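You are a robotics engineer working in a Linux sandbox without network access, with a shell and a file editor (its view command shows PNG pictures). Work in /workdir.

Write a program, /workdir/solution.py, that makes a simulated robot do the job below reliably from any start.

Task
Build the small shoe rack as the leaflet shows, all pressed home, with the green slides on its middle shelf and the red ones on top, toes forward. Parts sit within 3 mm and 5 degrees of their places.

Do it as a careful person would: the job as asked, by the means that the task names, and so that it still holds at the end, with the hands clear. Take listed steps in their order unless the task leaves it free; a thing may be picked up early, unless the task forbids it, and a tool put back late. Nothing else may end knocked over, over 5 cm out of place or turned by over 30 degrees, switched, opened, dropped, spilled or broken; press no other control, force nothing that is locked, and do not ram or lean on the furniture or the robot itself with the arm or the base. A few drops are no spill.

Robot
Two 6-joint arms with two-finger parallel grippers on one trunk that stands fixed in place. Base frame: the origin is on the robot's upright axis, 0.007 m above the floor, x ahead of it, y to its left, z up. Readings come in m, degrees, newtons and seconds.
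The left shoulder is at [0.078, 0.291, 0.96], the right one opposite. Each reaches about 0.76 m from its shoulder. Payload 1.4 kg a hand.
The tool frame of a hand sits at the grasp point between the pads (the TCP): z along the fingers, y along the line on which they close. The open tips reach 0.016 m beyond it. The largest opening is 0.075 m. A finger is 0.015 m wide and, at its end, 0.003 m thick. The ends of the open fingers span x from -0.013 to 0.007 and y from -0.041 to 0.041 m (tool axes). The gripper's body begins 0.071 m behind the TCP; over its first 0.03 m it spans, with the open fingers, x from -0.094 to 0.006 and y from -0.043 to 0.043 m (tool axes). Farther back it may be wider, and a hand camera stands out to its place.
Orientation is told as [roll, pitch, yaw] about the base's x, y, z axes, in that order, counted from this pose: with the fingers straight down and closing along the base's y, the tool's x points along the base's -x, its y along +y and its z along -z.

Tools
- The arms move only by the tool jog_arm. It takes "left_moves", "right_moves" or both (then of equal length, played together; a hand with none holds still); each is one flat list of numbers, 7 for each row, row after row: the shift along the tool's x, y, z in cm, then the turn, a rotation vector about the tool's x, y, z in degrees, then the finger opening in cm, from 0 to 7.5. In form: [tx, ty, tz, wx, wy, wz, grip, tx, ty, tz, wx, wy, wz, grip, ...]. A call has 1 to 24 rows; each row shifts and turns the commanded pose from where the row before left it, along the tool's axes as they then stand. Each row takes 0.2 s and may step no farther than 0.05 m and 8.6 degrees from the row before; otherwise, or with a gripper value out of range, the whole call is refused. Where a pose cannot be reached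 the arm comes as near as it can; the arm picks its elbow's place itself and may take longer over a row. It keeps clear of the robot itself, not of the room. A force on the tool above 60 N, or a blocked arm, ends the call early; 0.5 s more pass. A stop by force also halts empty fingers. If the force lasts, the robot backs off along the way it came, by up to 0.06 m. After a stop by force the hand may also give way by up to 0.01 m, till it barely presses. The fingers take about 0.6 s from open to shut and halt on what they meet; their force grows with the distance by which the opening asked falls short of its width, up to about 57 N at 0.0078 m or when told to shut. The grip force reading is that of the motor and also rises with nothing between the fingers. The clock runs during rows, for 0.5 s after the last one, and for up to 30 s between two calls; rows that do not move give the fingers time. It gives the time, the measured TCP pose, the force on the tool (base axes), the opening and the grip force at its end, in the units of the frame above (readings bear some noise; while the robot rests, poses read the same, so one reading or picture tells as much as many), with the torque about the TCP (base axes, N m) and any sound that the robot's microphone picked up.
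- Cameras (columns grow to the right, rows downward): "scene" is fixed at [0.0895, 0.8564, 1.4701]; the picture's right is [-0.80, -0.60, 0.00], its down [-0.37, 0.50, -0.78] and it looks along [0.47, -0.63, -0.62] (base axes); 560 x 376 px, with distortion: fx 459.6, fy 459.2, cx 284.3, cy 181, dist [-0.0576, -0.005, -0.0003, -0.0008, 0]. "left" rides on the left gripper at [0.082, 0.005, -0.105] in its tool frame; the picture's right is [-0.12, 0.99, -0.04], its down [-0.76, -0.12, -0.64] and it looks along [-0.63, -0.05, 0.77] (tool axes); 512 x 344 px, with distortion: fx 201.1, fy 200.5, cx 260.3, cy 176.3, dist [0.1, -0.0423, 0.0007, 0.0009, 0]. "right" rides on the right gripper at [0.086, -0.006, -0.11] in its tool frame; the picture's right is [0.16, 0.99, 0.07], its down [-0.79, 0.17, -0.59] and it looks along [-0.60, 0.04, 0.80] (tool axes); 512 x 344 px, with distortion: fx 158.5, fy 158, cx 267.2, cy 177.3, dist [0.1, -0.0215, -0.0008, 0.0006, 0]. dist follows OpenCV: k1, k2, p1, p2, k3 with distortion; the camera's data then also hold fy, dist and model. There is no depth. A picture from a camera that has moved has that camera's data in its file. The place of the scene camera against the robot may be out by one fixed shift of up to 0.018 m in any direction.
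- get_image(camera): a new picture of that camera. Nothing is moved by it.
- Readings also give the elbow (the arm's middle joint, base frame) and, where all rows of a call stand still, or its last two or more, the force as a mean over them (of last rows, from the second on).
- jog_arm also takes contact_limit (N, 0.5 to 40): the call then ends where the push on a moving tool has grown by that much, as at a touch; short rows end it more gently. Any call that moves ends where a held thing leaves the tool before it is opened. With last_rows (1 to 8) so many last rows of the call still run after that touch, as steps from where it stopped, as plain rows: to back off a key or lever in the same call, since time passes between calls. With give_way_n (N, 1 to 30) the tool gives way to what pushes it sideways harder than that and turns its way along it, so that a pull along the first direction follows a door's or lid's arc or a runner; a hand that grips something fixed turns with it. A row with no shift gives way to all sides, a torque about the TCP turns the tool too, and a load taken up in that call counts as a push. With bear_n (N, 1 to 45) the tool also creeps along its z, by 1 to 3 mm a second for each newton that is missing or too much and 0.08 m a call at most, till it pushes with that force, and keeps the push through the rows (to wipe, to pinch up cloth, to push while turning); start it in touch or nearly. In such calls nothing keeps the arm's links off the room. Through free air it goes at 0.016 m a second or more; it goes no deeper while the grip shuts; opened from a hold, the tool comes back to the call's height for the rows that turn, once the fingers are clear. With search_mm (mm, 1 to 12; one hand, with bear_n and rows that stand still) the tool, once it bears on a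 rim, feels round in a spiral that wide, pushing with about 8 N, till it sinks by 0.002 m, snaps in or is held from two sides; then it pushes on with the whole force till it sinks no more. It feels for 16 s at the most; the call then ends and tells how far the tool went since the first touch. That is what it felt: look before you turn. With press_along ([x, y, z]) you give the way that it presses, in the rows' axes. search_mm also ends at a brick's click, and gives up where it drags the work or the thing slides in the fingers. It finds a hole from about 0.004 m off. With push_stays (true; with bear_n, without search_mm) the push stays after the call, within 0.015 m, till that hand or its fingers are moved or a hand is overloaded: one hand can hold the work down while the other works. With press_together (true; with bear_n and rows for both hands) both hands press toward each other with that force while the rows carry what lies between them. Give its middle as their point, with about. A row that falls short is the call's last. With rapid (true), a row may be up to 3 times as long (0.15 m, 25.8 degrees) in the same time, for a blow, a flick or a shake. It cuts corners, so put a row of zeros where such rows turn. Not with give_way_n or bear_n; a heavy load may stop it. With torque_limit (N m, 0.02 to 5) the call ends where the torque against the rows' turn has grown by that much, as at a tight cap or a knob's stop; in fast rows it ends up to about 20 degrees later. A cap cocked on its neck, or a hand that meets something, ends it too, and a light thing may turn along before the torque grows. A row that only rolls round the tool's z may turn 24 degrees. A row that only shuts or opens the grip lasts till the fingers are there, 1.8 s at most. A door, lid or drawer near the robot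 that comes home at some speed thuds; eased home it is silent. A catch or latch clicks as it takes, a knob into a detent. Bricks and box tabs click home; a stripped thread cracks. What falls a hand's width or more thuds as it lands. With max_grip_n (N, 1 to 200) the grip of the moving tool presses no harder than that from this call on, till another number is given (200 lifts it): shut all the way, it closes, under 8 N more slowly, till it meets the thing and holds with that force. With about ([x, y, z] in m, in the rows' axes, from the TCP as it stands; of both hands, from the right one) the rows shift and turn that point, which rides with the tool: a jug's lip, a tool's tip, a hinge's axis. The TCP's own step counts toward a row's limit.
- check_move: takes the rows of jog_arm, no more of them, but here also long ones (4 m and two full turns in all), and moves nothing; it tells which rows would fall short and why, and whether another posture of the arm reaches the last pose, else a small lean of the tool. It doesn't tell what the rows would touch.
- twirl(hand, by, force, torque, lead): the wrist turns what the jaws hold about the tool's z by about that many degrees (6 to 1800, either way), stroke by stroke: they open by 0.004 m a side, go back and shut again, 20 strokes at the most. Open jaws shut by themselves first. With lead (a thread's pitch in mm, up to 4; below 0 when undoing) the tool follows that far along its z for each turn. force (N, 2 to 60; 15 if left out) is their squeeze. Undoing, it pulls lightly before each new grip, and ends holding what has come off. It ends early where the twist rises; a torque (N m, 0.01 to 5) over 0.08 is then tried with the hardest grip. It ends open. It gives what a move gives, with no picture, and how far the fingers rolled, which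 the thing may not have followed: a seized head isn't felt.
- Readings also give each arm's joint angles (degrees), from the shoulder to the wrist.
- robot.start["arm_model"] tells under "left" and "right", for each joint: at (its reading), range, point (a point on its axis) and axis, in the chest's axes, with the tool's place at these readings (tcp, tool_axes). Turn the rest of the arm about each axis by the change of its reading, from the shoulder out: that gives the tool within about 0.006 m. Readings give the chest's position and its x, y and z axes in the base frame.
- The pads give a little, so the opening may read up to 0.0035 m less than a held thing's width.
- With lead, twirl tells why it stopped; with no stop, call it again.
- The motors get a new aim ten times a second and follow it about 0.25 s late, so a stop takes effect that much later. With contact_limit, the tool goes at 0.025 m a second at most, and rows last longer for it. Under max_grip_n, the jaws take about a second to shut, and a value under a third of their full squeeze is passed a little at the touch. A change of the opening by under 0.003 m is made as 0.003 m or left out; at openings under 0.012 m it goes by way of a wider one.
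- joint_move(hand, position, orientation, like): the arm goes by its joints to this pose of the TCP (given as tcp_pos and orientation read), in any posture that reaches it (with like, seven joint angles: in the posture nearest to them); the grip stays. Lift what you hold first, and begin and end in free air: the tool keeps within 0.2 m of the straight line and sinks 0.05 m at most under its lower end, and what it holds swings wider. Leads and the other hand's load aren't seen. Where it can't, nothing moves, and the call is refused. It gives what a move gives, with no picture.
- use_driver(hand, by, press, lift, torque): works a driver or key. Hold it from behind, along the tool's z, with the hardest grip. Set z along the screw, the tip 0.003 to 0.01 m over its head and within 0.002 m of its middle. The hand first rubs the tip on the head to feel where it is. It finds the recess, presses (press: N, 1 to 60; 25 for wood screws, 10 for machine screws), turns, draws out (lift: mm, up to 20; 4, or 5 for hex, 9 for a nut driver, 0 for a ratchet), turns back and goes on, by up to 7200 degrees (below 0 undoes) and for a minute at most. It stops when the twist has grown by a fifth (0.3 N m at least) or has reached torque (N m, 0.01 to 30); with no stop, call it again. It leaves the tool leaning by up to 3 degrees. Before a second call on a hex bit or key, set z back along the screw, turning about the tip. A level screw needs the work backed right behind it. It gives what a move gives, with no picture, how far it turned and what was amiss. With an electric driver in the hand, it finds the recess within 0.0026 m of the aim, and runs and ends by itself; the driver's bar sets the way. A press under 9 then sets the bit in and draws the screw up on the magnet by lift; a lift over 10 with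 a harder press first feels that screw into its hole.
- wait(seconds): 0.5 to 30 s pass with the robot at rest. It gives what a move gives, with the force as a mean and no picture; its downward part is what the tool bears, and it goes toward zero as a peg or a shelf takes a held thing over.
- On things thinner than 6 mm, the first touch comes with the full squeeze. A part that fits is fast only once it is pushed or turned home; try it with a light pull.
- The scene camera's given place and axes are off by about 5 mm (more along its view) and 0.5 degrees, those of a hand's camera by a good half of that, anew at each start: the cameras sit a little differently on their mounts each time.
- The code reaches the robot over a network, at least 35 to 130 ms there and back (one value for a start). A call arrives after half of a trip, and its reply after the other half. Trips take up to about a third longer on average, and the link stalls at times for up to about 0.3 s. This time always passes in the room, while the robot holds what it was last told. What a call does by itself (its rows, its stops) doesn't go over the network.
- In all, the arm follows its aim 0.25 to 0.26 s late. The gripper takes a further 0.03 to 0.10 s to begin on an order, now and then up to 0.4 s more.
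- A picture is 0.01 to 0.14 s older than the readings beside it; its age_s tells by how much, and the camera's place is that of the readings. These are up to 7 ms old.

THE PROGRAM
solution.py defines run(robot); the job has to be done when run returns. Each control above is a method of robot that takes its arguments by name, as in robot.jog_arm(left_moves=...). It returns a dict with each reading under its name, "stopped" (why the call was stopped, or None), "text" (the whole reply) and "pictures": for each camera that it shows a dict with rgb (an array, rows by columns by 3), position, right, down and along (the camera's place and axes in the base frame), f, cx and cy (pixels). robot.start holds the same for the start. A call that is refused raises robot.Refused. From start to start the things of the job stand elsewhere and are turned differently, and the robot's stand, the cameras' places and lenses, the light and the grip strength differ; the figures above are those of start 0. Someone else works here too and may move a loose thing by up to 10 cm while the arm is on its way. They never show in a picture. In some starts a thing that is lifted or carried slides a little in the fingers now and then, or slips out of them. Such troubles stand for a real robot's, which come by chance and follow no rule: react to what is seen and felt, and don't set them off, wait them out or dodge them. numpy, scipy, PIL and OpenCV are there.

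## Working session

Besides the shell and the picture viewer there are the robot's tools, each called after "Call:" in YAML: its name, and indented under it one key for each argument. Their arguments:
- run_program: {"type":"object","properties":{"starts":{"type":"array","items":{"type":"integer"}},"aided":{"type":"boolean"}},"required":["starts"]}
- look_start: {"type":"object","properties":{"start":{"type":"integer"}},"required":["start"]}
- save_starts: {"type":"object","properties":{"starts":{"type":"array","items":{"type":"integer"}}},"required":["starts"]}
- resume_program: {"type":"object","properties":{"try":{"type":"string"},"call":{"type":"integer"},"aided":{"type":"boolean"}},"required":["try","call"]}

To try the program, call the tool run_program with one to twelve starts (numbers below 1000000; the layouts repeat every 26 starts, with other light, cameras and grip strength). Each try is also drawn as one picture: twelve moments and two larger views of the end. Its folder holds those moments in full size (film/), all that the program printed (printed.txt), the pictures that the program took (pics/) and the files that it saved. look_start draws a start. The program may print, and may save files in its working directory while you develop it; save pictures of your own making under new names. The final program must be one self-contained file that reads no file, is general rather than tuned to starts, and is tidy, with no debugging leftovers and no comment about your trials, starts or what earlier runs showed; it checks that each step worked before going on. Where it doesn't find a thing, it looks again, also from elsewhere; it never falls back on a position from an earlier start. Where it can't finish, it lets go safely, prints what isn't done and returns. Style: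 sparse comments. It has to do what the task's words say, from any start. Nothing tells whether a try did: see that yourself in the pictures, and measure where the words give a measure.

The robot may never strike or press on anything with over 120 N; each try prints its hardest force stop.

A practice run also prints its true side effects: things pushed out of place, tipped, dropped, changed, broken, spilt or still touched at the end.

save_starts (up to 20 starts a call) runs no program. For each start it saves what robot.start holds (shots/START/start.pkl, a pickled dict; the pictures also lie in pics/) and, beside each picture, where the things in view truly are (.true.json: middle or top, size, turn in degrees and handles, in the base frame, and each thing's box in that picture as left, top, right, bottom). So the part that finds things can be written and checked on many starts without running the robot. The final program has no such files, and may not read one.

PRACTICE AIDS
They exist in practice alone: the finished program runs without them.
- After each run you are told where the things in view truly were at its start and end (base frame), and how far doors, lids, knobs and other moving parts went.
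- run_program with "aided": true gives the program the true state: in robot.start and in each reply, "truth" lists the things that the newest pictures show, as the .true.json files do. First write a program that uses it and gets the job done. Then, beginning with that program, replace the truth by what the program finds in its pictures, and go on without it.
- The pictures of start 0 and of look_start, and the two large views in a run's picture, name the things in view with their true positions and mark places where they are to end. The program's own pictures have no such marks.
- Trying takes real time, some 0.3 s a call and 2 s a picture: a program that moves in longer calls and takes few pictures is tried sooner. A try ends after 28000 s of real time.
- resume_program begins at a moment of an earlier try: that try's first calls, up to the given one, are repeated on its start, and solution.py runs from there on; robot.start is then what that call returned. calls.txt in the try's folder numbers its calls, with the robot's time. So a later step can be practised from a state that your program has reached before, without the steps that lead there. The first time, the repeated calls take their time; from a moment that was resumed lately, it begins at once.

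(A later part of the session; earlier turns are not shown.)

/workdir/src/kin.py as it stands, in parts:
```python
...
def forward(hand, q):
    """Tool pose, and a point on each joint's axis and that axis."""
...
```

```bash
cd /workdir && cat lg.sh; grep -n "TROUBLE\|STEP\|way out\|after pressing" runs/048_start176/printed.txt | head -40; ls runs/048_start176 | head; grep -c "way out" runs/048_*/*.txt | grep -v ":0"
```

```text
# lg.sh run from to [v]
if [ -z "$4" ]; then F="  view"; else F=XXXX; fi
awk -v a=$2 -v b=$3 '{t=substr($0,2,5)+0} t>=a && t<=b' runs/$1/log.txt | grep -v "CHECKPOINT\|$F" | grep -v "view [0-9]* [a-z]* *$" | cut -c1-150
c0.pkl
c1.pkl
c2.pkl
c3.pkl
c4.pkl
c5.pkl
c6.pkl
c7.pkl
calls.pkl
calls.txt
runs/048_start183/log.txt:1
```

```bash
cd /workdir && bash lg.sh 048_start176 545 800 | cut -c1-140 | head -150
```

```text
[  553 #409] grip miss [ 1.1  1.5 -0.7] [ 0.01 -0.01 -0.05] nudge 0.0 40.0
[  555 #410] width 0.0147 0.01589686953641399
[  562 #413] slip [-0.1 -0.2  0. ] [ 0.13 -0.07 -0.37]
[  565 #415] slip [ 0.  -0.1  0.1] [ 0.11 -0.18 -0.34]
[  568 #417] slip [ 0.2 -0.1  0.1] [ 0.12 -0.3  -0.38]
[  568 #417] > watch left  
[  577 #425] seen [0.5 0.7 5.1] [3.  2.3 0.5] aim [0. 0.]
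[  579 #428] seen [ 0.7  0.  -5.8] [1.8 1.7 0.2] aim [0. 0.]
[  581 #431] seen [ 0.9 -0.3 -9.7] [2.3 2.2 1.9] aim [0. 0.]
[  591 #438] TROUBLE the cream shelf isn't seen where it should be
[  591 #438] > draw_back
[  594 #440] > review
[  607 #451] slip [ 0.1 -0.  -0. ] [ 0.08 -0.02  0.08]
[  607 #451] > watch left  
[  616 #459] seen [ 0.6 -0.2  5.9] [3.7 2.9 1.4] aim [0. 0.]
[  619 #462] seen [ 1.9 -0.6 -4. ] [2.3 2.6 0.2] aim [0. 0.]
[  621 #465] seen [ 2.7 -0.4 -9. ] [3.3 2.9 1.6] aim [0. 0.]
[  631 #472] TROUBLE the cream shelf isn't seen where it should be
[  631 #472] > draw_back
[  634 #474] > review
[  647 #485] slip [ 0.1 -0.   0.1] [-0.59 -0.06 -0.07]
[  647 #485] > watch left  
[  657 #493] seen [-0.2  0.3  5.6] [3.9 2.5 1.5] aim [0. 0.]
[  659 #496] seen [ 1.6 -0.7 -0.4] [2.1 2.1 2.7] aim [0. 0.]
[  659 #496] landed beside
[  663 #499] seen [-2.2 -1.6  5.5] [2.2 2.3 0.2] aim [-1.5  0.2]
[  666 #502] seen [-1.6  0.6  0.1] [1.1 1.  0.3] aim [-1.5  0.2]
[  668 #505] seen [-0.7  1.1 -4.3] [2.6 2.7 0.2] aim [-1.5  0.2]
[  670 #508] seen [-0.1  1.1 -8.7] [3.2 2.  1.1] aim [-1.5  0.2]
[  680 #515] after pressing [[ 0.7 -0.5 18.6]]
[  682 #516] TROUBLE the tube isn't in its socket
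[  682 #516] > draw_back
[  685 #518] > review
[  693 #525] slip [0.2 0.  0. ] [ 0.47 -0.32  0.16]
[  693 #525] > watch left  
[  703 #533] seen [-0.1  1.3  6.5] [3.5 1.4 0.9] aim [0. 0.]
[  706 #536] seen [-1.2 -0.2  0.9] [4.8 2.  0.3] aim [0. 0.]
[  709 #539] seen [1.2 0.1 3.6] [2.7 1.  0.4] aim [0. 0.]
[  712 #542] seen [-0.3  0.8  3. ] [3.2 0.9 0.5] aim [0. 0.]
[  715 #545] seen [-0.7  0.7 -5.2] [2.6 0.7 0.2] aim [0. 0.]
[  716 #548] seen [ -1.    0.7 -10.9] [ 1.1  0.1 -0.4] aim [0. 0.]
[  725 #554] after pressing [[-3.8  2.6 22.3]]
[  728 #555] TROUBLE the tube isn't in its socket
[  728 #555] > draw_back
[  730 #557] > review
[  743 #568] slip [0.1 0.  0. ] [ 0.45 -0.15  0.1 ]
[  743 #568] > watch left  
[  752 #576] seen [-1.3  0.9  3.9] [4.5 2.2 1.2] aim [0. 0.]
[  755 #579] seen [ 1.2 -1.   2.9] [5.1 3.  2.5] aim [0. 0.]
[  758 #582] seen [ 0.5 -0.5  2.6] [ 0.2  0.8 -2.7] aim [0. 0.]
[  760 #585] seen [4.9 0.7 0.2] [3.8 1.5 1.4] aim [0. 0.]
[  760 #585] landed beside
[  763 #588] seen [-0.4 -0.8  2.8] [4.4 1.8 0. ] aim [-1.6 -0.4]
[  766 #591] seen [-1.9 -1.4  3.4] [3.3 2.4 1.9] aim [-1.6 -0.4]
[  768 #594] seen [-2.5 -1.  -4.6] [4.1 1.6 1.4] aim [-1.6 -0.4]
[  770 #597] seen [-1.5 -0.8 -9.8] [3.1 2.  1.7] aim [-1.6 -0.4]
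[  779 #603] after pressing [[ 6.1  0.3 16. ]]
[  782 #604] TROUBLE the tube isn't in its socket
[  782 #604] > draw_back
[  784 #606] > review
[  793 #613] slip [ 0.2  0.  -0.1] [ 0.15 -0.32 -0.01]
[  793 #613] > watch left  
```

```bash
cd /workdir && cat t44.py | head -50; python - <<'E'
import pickle,numpy as np
np.set_printoptions(precision=3,suppress=True,linewidth=170)
f=open('runs/048_start176/calls.pkl','rb')
C=[]
try:
    while True: C.append(pickle.load(f))
except EOFError: pass
if len(C)==1: C=C[0]
print(len(C), type(C[0]))
print(C[432] if not isinstance(C[432],dict) else C[432].keys())
E
```

```text
from off import *
R=[]
for d in sorted(sum((glob.glob(f'runs/{r}_start*') for r in sys.argv[1:]),[])):
    if not os.path.exists(d+'/moves.pkl'): continue
    M=pickle.load(open(d+'/moves.pkl','rb'));i=0
    while i<len(M):
        if M[i][1]!='press': i+=1;continue
        k=i
        while k<len(M) and M[k][1]=='press': k+=1
        if len({m[0] for m in M[i:k]})==1:
            h=M[i][0];z=lambda q:1000*(forward(h,M[i][3])[0]-forward(h,q)[0])[2,3]
            R.append((M[k-1][7][2],d[5:],round(M[i][8]),' '.join('%.0f/%.0f:%.0f'%(z(m[4]),z(m[5]),m[7][2]) for m in M[i:k])))
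        i=k
R.sort()
print(len(R),np.percentile([r[0] for r in R],[2,10,25,50,75,90,98]))
for r in R[:6]+R[::len(R)//8]+[r for r in R if '176' in r[1] and 540<r[2]<720]: print(*r[1:])
758 <class 'dict'>
dict_keys(['stopped', 'time', 'left_tcp_pos', 'left_orientation', 'left_contact_force', 'left_mean force', 'left_moment', 'left_width', 'left_grasp_force', 'left_joint angles', 'left_elbow', 'right_tcp_pos', 'right_orientation', 'right_contact_force', 'right_mean force', 'right_moment', 'right_width', 'right_grasp_force', 'right_joint angles', 'right_elbow', "right joints allow a turn about the tool's z of", 'chest position', 'chest axes'])
```

```bash
cd /workdir && cat src/kin.py
```

```text
import contextlib
import copy
import functools
import itertools

import cv2
import numpy as np
from scipy.spatial.transform import Rotation

# ---------------------------------------------------------------- poses

UP = np.array([0.0, 0.0, 1.0])
DOWN_TOOL = np.diag([-1.0, 1.0, -1.0])
SIDE = {"left": 1.0, "right": -1.0}
OTHER = {"left": "right", "right": "left"}


def rot(v):
    v = np.asarray(v, float)
    if v.ndim == 1:
        return cv2.Rodrigues(v)[0]
    return Rotation.from_rotvec(v.reshape(-1, 3)).as_matrix().reshape(v.shape + (3,))


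def rotvec(R):
    return Rotation.from_matrix(R).as_rotvec()


def about(axis, deg):
    a = np.radians(deg)
    i, j = (axis + 1) % 3, (axis + 2) % 3
    R = np.zeros(np.shape(a) + (3, 3))
    R[..., axis, axis] = 1
    R[..., i, i] = R[..., j, j] = np.cos(a)
    R[..., j, i] = np.sin(a)
    R[..., i, j] = -R[..., j, i]
    return R


def rx(deg):
    return about(0, deg)


def ry(deg):
    return about(1, deg)


def rz(deg):
    return about(2, deg)


def pose(R, p=(0, 0, 0)):
    T = np.zeros(np.broadcast_shapes(np.shape(R)[:-2], np.shape(p)[:-1]) + (4, 4))
    T[..., :3, :3], T[..., :3, 3], T[..., 3, 3] = R, p, 1
    return T


def shift(x=0.0, y=0.0, z=0.0):
    return pose(np.eye(3), np.stack(np.broadcast_arrays(x, y, z), -1))


def twist(x):
    return pose(rot(x[..., 3:6]), x[..., :3])


def untwist(T):
    return np.concatenate([T[..., :3, 3], rotvec(T[..., :3, :3])], -1)


inv = np.linalg.inv


def apply(T, P):
    """Points P carried by a pose, or by each of a stack of poses."""
    if T.ndim == 2:
        return np.asarray(P) @ T[:3, :3].T + T[:3, 3]
    return P @ np.swapaxes(T[..., :3, :3], -1, -2) + T[..., None, :3, 3]


def scaled(T, s):
    return pose(T[..., :3, :3], T[..., :3, 3] * s)


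def length(v):
    return np.linalg.norm(v, axis=-1)


def unit(v):
    return v / np.maximum(length(v), 1e-12)[..., None]


def yaw_of(T):
    return np.degrees(np.arctan2(T[..., 1, 0], T[..., 0, 0]))


def tilt_of(T):
    return np.degrees(np.arccos(np.clip(T[..., 2, 2], -1, 1)))


def wrap(deg, period=360.0):
    return (deg + period / 2) % period - period / 2


def gap(A, B):
    """Distance (m) and angle (degrees) between two poses."""
    cos = ((A[..., :3, :3] * B[..., :3, :3]).sum((-1, -2)) - 1) / 2
    return length(A[..., :3, 3] - B[..., :3, 3]), np.degrees(np.arccos(np.clip(cos, -1, 1)))


def blend(A, B, t):
    t = np.asarray(t, float)[..., None]
    turn = rotvec(A[:3, :3].T @ B[:3, :3])
    return pose(A[:3, :3] @ rot(turn * t), A[:3, 3] + t * (B[:3, 3] - A[:3, 3]))


def point_motion(P):
    """For each point, the matrix that turns a small twist into its shift."""
    return np.concatenate([np.tile(np.eye(3), (len(P), 1, 1)), np.cross(P[:, None], np.eye(3))], 2)


def tool_axes(heading, tilt):
    """Fingers down, then leaning by tilt towards the heading; they close level."""
    return rz(heading) @ ry(-np.asarray(tilt, float)) @ DOWN_TOOL


def combinations(*values):
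    return [a.ravel() for a in np.meshgrid(*values, indexing="ij")]


# ---------------------------------------------------------------- arm geometry

SHOULDER_Z, UPPER_ARM, WRIST_LINK = 0.96, 0.264, 0.074
FOREARM, FOREARM_BEND = np.hypot(0.245, 0.06), np.arctan2(0.06, 0.245)
TCP_FROM_WRIST = np.array([0.044, 0.0, 0.1663])
JOINT_LOW = np.array([-148.0, -88, 2, -88, -88, -118])
JOINT_HIGH = np.array([148.0, 118, 175, 88, 88, 118])
JOINT_STIFFNESS = np.array([225.0, 225, 240, 13, 11, 10])
LEVEL_TOOL = np.array([[0.0, 0, 1], [0, 1, 0], [-1, 0, 0]])


def arm_base(hand):
    return np.array([0.06, 0.3 * SIDE[hand], SHOULDER_Z])


def bearing(hand, p):
    d = p - arm_base(hand)
    return np.degrees(np.arctan2(d[..., 1], d[..., 0]))


def forward(hand, q):
    """Tool pose, and a point on each joint's axis and that axis."""
    q = np.moveaxis(np.asarray(q, float), -1, 0)
    swing = rz(q[0])
    shoulder = arm_base(hand) + 0.02 * swing[..., 0]
    elbow = shoulder + UPPER_ARM * (swing @ ry(q[1]))[..., 2]
    fore = elbow + swing @ ry(q[1] + q[2] - 90) @ [0.245, 0, 0.06]
    link = swing @ ry(q[1] + q[2] + q[3] - 90)
    wrist = fore + WRIST_LINK * link[..., 0]
    R = link @ rz(q[4]) @ rx(q[5]) @ LEVEL_TOOL
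    points = np.stack([shoulder - 0.02 * swing[..., 0], shoulder, elbow, fore, wrist, wrist], -2)
    axes = np.stack([swing[..., 2], swing[..., 1], swing[..., 1], swing[..., 1], link[..., 2], R[..., 2]], -2)
    return pose(R, wrist + R @ TCP_FROM_WRIST), points, axes


def joint_room(q):
    return np.minimum(q - JOINT_LOW, JOINT_HIGH - q).min(-1)


def effort(change):
    return length(change * [1, 1, 1, 0.6, 0.5, 0.3])


def inverse(hand, T):
    """Joint angles for tool poses and the room (degrees, 1 for 1 mm of reach) that they leave."""
    w = T[..., :3, 3] - T[..., :3, :3] @ TCP_FROM_WRIST - arm_base(hand)
    swing = np.degrees(np.arctan2(w[..., 1], w[..., 0]))
    M = rz(-swing) @ T[..., :3, :3] @ LEVEL_TOOL.T
    pitch = np.arctan2(-M[..., 2, 0], M[..., 0, 0])
    r = length(w[..., :2]) - 0.02 - WRIST_LINK * np.cos(pitch)
    h = w[..., 2] + WRIST_LINK * np.sin(pitch)
    d = np.hypot(r, h)
    bend = np.arccos(np.clip((d * d - UPPER_ARM ** 2 - FOREARM ** 2) / (2 * UPPER_ARM * FOREARM), -1, 1))
    lean = np.arctan2(r, h) - np.arctan2(FOREARM * np.sin(bend), UPPER_ARM + FOREARM * np.cos(bend))
    bend = bend + FOREARM_BEND
    q = np.degrees(np.stack([np.radians(swing), lean, bend, pitch - lean - bend + np.pi / 2,
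                             np.arcsin(np.clip(M[..., 1, 0], -1, 1)), np.arctan2(-M[..., 1, 2], M[..., 1, 1])], -1))
    return q, np.minimum(joint_room(q), 1000 * (UPPER_ARM + FOREARM - d))


def yielding(hand, q, point):
    """How far the joints' aims have to lead them (degrees) for each newton that a point of the hand bears down with."""
    _, joints, axes = forward(hand, q)
    return np.degrees(-np.cross(axes, point[..., None, :] - joints)[..., 2] / JOINT_STIFFNESS)


def read_pose(reply, hand):
    R = Rotation.from_euler("xyz", reply[hand + "_orientation"], degrees=True).as_matrix()
    return pose(R @ DOWN_TOOL, reply[hand + "_tcp_pos"])
```

```bash
cd /workdir && cat > t46.py <<'E'
from off import *
np.set_printoptions(precision=1,suppress=True,linewidth=170)
d='runs/'+sys.argv[1];a,b=float(sys.argv[2]),float(sys.argv[3])
M=pickle.load(open(d+'/moves.pkl','rb'))
for m in M:
    if a<=m[8]<=b:
        h=m[0];Ta=forward(h,m[4])[0];T=forward(h,m[5])[0]
        print(round(m[8]),h[0],m[1],'aim',m[4],'q',m[5],'p',1000*T[:3,3],'pa',1000*Ta[:3,3],'F',m[7])
E
python t46.py 048_start176 578 596; python t46.py 048_start176 668 684; grep -n "view" runs/048_start176/log.txt | awk '{t=$2+0} t>=578 && t<=596' | cut -c1-120
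```

```text
579 r sink aim [ 35.5  43.2  60.4   7.4 -45.4  19.7] q [ 35.6  43.7  60.    8.3 -45.2  19.9] p [ 631.8  -23.1 1036.9] pa [ 632.4  -24.2 1042.3] F [1.8 1.7 0.2]
581 r sink aim [ 35.5  43.2  61.4   6.3 -45.4  19.7] q [ 35.6  43.6  61.1   7.4 -45.2  19.9] p [ 631.6  -23.5 1033.2] pa [ 632.5  -24.2 1037.6] F [2.3 2.2 1.9]
584 r press aim [ 35.6  44.8  61.9  13.1 -43.2  20.5] q [ 35.5  43.9  61.5   7.2 -45.   20.3] p [ 631.5  -23.  1027.6] pa [621.  -25.3 996.7] F [-1.5 -1.1  7.5]
586 r press aim [ 35.6  46.   62.7  18.9 -41.4  20.9] q [ 35.6  44.3  61.4   7.7 -45.   20.2] p [ 631.3  -23.  1022. ] pa [606.9 -29.9 961.8] F [-1.7 -0.4 17.5]
587 r press aim [ 35.6  47.1  63.4  23.6 -39.8  21.2] q [ 35.6  44.8  62.1   7.6 -44.9  20.4] p [ 630.5  -23.  1011.4] pa [592.9 -35.  933.7] F [ 0.4  0.4 23.5]
589 r press aim [ 35.6  47.7  63.8  26.4 -39.   21.3] q [ 35.5  44.9  62.6   7.2 -44.8  20.3] p [ 630.6  -23.6 1008.6] pa [584.  -39.  918.5] F [ 0.9  0.6 28.6]
591 r press aim [ 35.6  43.8  64.2   4.1 -45.2  19.9] q [ 35.5  43.3  63.9   2.3 -46.4  19.6] p [ 634.3  -25.5 1030.9] pa [ 631.6  -23.5 1018. ] F [-1.4 -1.7  4.9]
593 l glide aim [-27.   11.  133.4 -33.2   6.6  -0.7] q [-26.9  10.9 133.5 -32.9   6.6  -0.6] p [485.7 104.6 926.5] pa [486.  103.4 926.8] F [0.4 0.1 0.5]
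594 r glide aim [ 35.4  43.   61.8   4.8 -46.4  19.8] q [ 35.4  43.1  62.    4.2 -46.6  19.5] p [ 634.9  -26.8 1041.9] pa [ 634.3  -26.6 1042.4] F [ 0.8  0.4 -0.5]
670 r sink aim [ 35.   48.5  52.   11.8 -47.4  21.4] q [ 35.1  48.6  52.2  11.7 -46.9  21.2] p [ 646.   -23.9 1033. ] pa [ 646.2  -25.4 1036.3] F [3.2 2.  1.1]
672 r press aim [ 35.1  49.9  53.   17.3 -44.9  21.8] q [ 35.1  49.4  51.6  12.5 -47.   21.4] p [ 646.   -22.7 1027.5] pa [635.9 -25.2 996.6] F [-2.1 -2.1  7.1]
674 r press aim [ 35.1  51.1  53.8  22.4 -42.8  22.3] q [ 35.1  49.2  53.3  11.3 -46.9  21.4] p [ 645.3  -23.4 1020. ] pa [623.8 -27.6 962.9] F [-2.1  0.5 17.6]
676 r press aim [ 35.1  52.2  54.5  27.6 -41.1  22.7] q [ 35.   50.1  53.   12.  -46.8  21.6] p [ 646.   -24.1 1010.8] pa [609.1 -32.7 933.2] F [-1.8 -0.4 23.2]
677 r press aim [ 35.1  52.9  54.9  30.7 -40.   22.8] q [ 35.   50.1  53.4  11.9 -46.6  21.9] p [ 645.5  -23.7 1007.6] pa [598.7 -36.6 915. ] F [-2.4 -0.3 27.4]
680 r press aim [ 35.1  48.5  56.1   7.9 -46.9  21.2] q [ 35.1  48.3  55.4   6.3 -48.4  20.7] p [ 649.   -25.9 1030.5] pa [ 646.   -23.9 1016.6] F [-3.   0.1  5.7]
682 r glide aim [ 35.   49.2  47.3  14.1 -48.5  21.2] q [ 35.   48.8  47.8  12.8 -48.3  20.5] p [ 649.6  -25.9 1060.7] pa [ 649.   -27.3 1057.1] F [0.4 0.  0.3]
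683 l glide aim [-13.1  -6.2 146.6 -27.3 -22.8  20.3] q [-12.9  -6.3 146.5 -26.9 -22.7  20.3] p [430.5 163.6 942.1] pa [430.4 162.  942.2] F [0.1 0.2 1.4]
357:[  579 #428]   view 213 right tu13(71,0.95,0.4)
358:[  579 #428]   view 214 left bl1(286,0.84,0.1) cr2(160,0.76,0.5) pi0(391,0.94,0.1) tu13(73,1.00,0.2)
360:[  581 #431]   view 215 right tu13(74,0.99,0.5)
361:[  581 #431]   view 216 left bl1(278,0.82,0.2) cr2(160,0.75,0.3) pi0(392,0.94,0.1) tu13(70,1.00,0.5)
363:[  591 #438]   view 217 left !bl1(87,0.26,1.2) !cr2(31,0.14,0.5) pi0(391,0.94,0.3) !cr2(31,0.14,0.5) !cr2(49,0.27,1.
364:[  591 #438]   view 218 right tu13(72,1.00,0.4) tu13(68,0.93,0.8)
367:[  594 #440] > review
```

```bash
cd /workdir && cat sheet.py; python sheet.py c=2 048_start176 216 217 215 218
```

```text
import sys,cv2,numpy as np,glob
ims=[];cols=2;W=800
for a in sys.argv[1:]:
    if a.startswith('c='): cols=int(a[2:]);W=1600//cols
    elif 'start' in a: d='runs/'+a
    else: ims.append(cv2.imread('%s/o%03d.jpg'%(d,int(a))))
ims=[cv2.resize(i,(W,W*344//512),interpolation=cv2.INTER_AREA) for i in ims];ims+=[ims[0]*0]*(-len(ims)%cols)
cv2.imwrite('v/a.png',np.vstack([np.hstack(ims[i:i+cols]) for i in range(0,len(ims),cols)]))
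```

View /workdir/v/a.png

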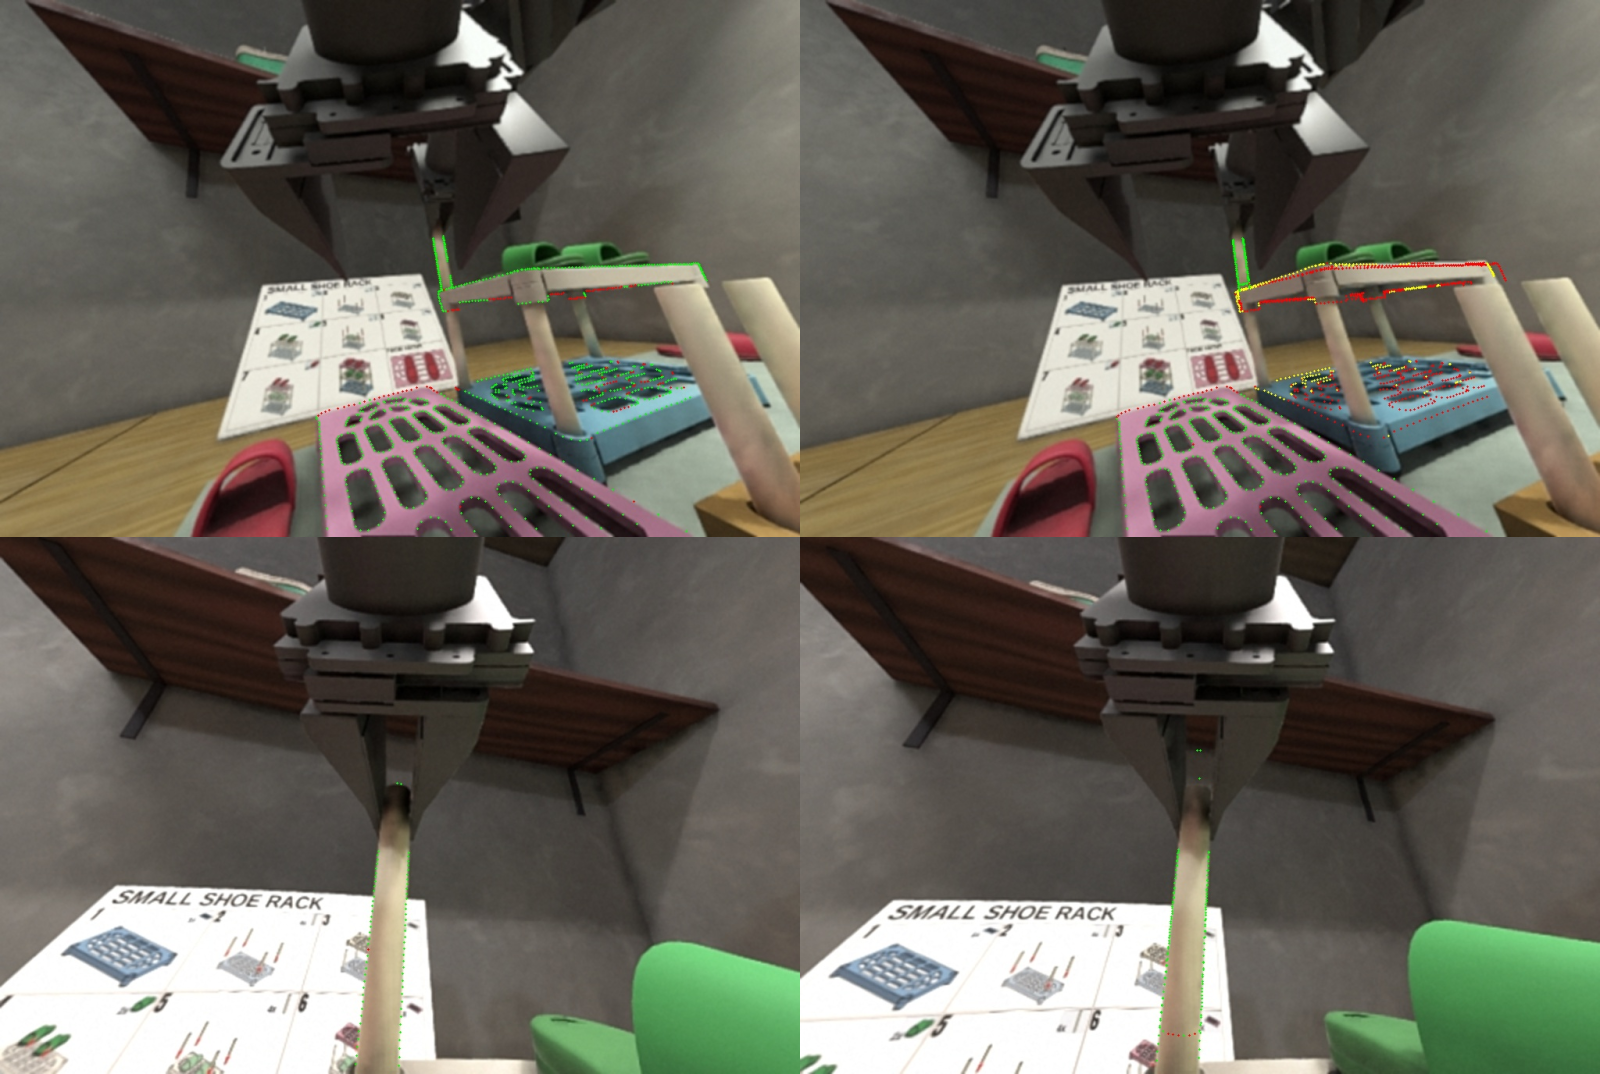

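```bash
cd /workdir && grep -h "after pressing" runs/04[4-8]_*/log.txt | awk '{print}' | wc -l; for r in 044 045 046 047 048; do echo $r; grep "after pressing" runs/${r}_*/log.txt | sed 's/runs.//; s/.log.txt.//; s/after pressing//' | tr -d '[]' | awk '{printf "%s t%s (%s %s %s); ", substr($1,10), $2, $(NF-2), $(NF-1), $NF} END {print ""}'; done; python t46.py 047_start176 560 640 | grep -B1 -A1 press | cut -c1-170
```

```text
13
044
45 t622 (-1.2 -0.7 12.8); 45 t666 (-1.5 -1. 12.5); 53 t641 (0.1 2.7 1.2); 
045

046

047
176 t566 (1.5 -0.2 20.); 176 t607 (-0.1 0.4 13.5); 176 t649 (0.7 0. 19.5); 176 t694 (-0.6 0.9 1.4); 
048
176 t680 (0.7 -0.5 18.6); 176 t725 (-3.8 2.6 22.3); 176 t779 (6.1 0.3 16.); 179 t87 (0.9 -3.5 0.6); 182 t550 (2.9 1.8 3.5); 182 t592 (-0.2 2. 1.9); 
560 r press aim [ 35.7  43.9  66.9  15.2 -41.9  19.7] q [ 35.8  42.   66.1   4.6 -45.2  19.4] p [ 624.5  -26.1 1021.4] pa [602.9 -32.6 963.7] F [-1.  -0.6 18.1]
562 r press aim [ 35.7  44.9  67.6  20.  -40.5  19.9] q [ 35.9  42.6  66.7   4.2 -45.3  19.4] p [ 623.7  -25.1 1012.1] pa [589.2 -38.1 935.6] F [ 1.   0.4 23.1]
564 r press aim [ 35.7  45.6  68.1  23.2 -39.5  19.9] q [ 35.8  42.9  66.6   4.4 -45.2  19.4] p [ 624.3  -25.7 1008.8] pa [579.  -42.5 918.6] F [ 0.2 -0.3 28.6]
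566 r press aim [ 35.7  41.5  65.4   4.2 -45.4  18.8] q [ 35.8  41.8  64.9   4.6 -45.9  19.1] p [ 626.4  -26.9 1033.2] pa [ 625.9  -26.4 1033.3] F [-1.6  0.  -0.3]
568 r glide aim [ 35.7  41.9  58.5  11.2 -46.   19. ] q [ 35.6  41.6  58.3  11.3 -45.9  19.1] p [ 626.5  -28.5 1063.3] pa [ 626.6  -28.6 1058.9] F [-2.7 -2.2 -1.1]
--
597 r sink aim [ 35.   42.2  62.3   7.3 -44.4  19.3] q [ 35.   42.6  61.7   8.7 -43.8  19.8] p [ 630.   -27.7 1034.4] pa [ 630.8  -29.6 1038. ] F [3.6 2.6 0.9]
599 r press aim [ 35.   43.8  62.5  14.4 -41.8  20.4] q [ 35.1  43.2  61.3   9.6 -43.4  20.3] p [ 629.6  -26.  1028.5] pa [618.8 -29.7 997.8] F [-0.3 -2.3  5.7]
601 r press aim [ 35.   45.   63.3  19.5 -40.2  20.7] q [ 35.2  43.4  61.9   9.3 -43.5  20.4] p [ 628.5  -25.5 1022.1] pa [605.9 -33.8 964.9] F [-1.1 -0.7 17.7]
603 r press aim [ 35.   46.1  63.9  24.1 -38.7  20.8] q [ 35.2  44.   62.2   9.4 -43.4  20.4] p [ 628.5  -25.3 1013.4] pa [592.1 -38.9 937.3] F [ 0.5 -0.2 23.4]
605 r press aim [ 35.   46.9  64.5  27.7 -37.6  20.9] q [ 35.1  44.   63.    8.8 -43.3  20.4] p [ 628.2  -26.  1008.7] pa [580.1 -44.  917. ] F [ 0.  -1.4 27.8]
607 r press aim [ 35.   42.6  61.7   8.7 -43.8  19.8] q [ 35.1  42.7  61.    9.5 -43.9  20.2] p [ 629.8  -27.6 1035.4] pa [ 630.   -27.7 1034.4] F [2.8 2.9 1.7]
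609 r glide aim [ 35.   43.5  53.5  16.7 -44.   20.2] q [ 35.1  43.2  53.2  16.9 -44.   20.3] p [ 629.3  -28.3 1066.4] pa [ 630.   -29.1 1061.2] F [-2.9 -2.2 -1.1]grep: runs/045_*/log.txt: No such file or directory
```

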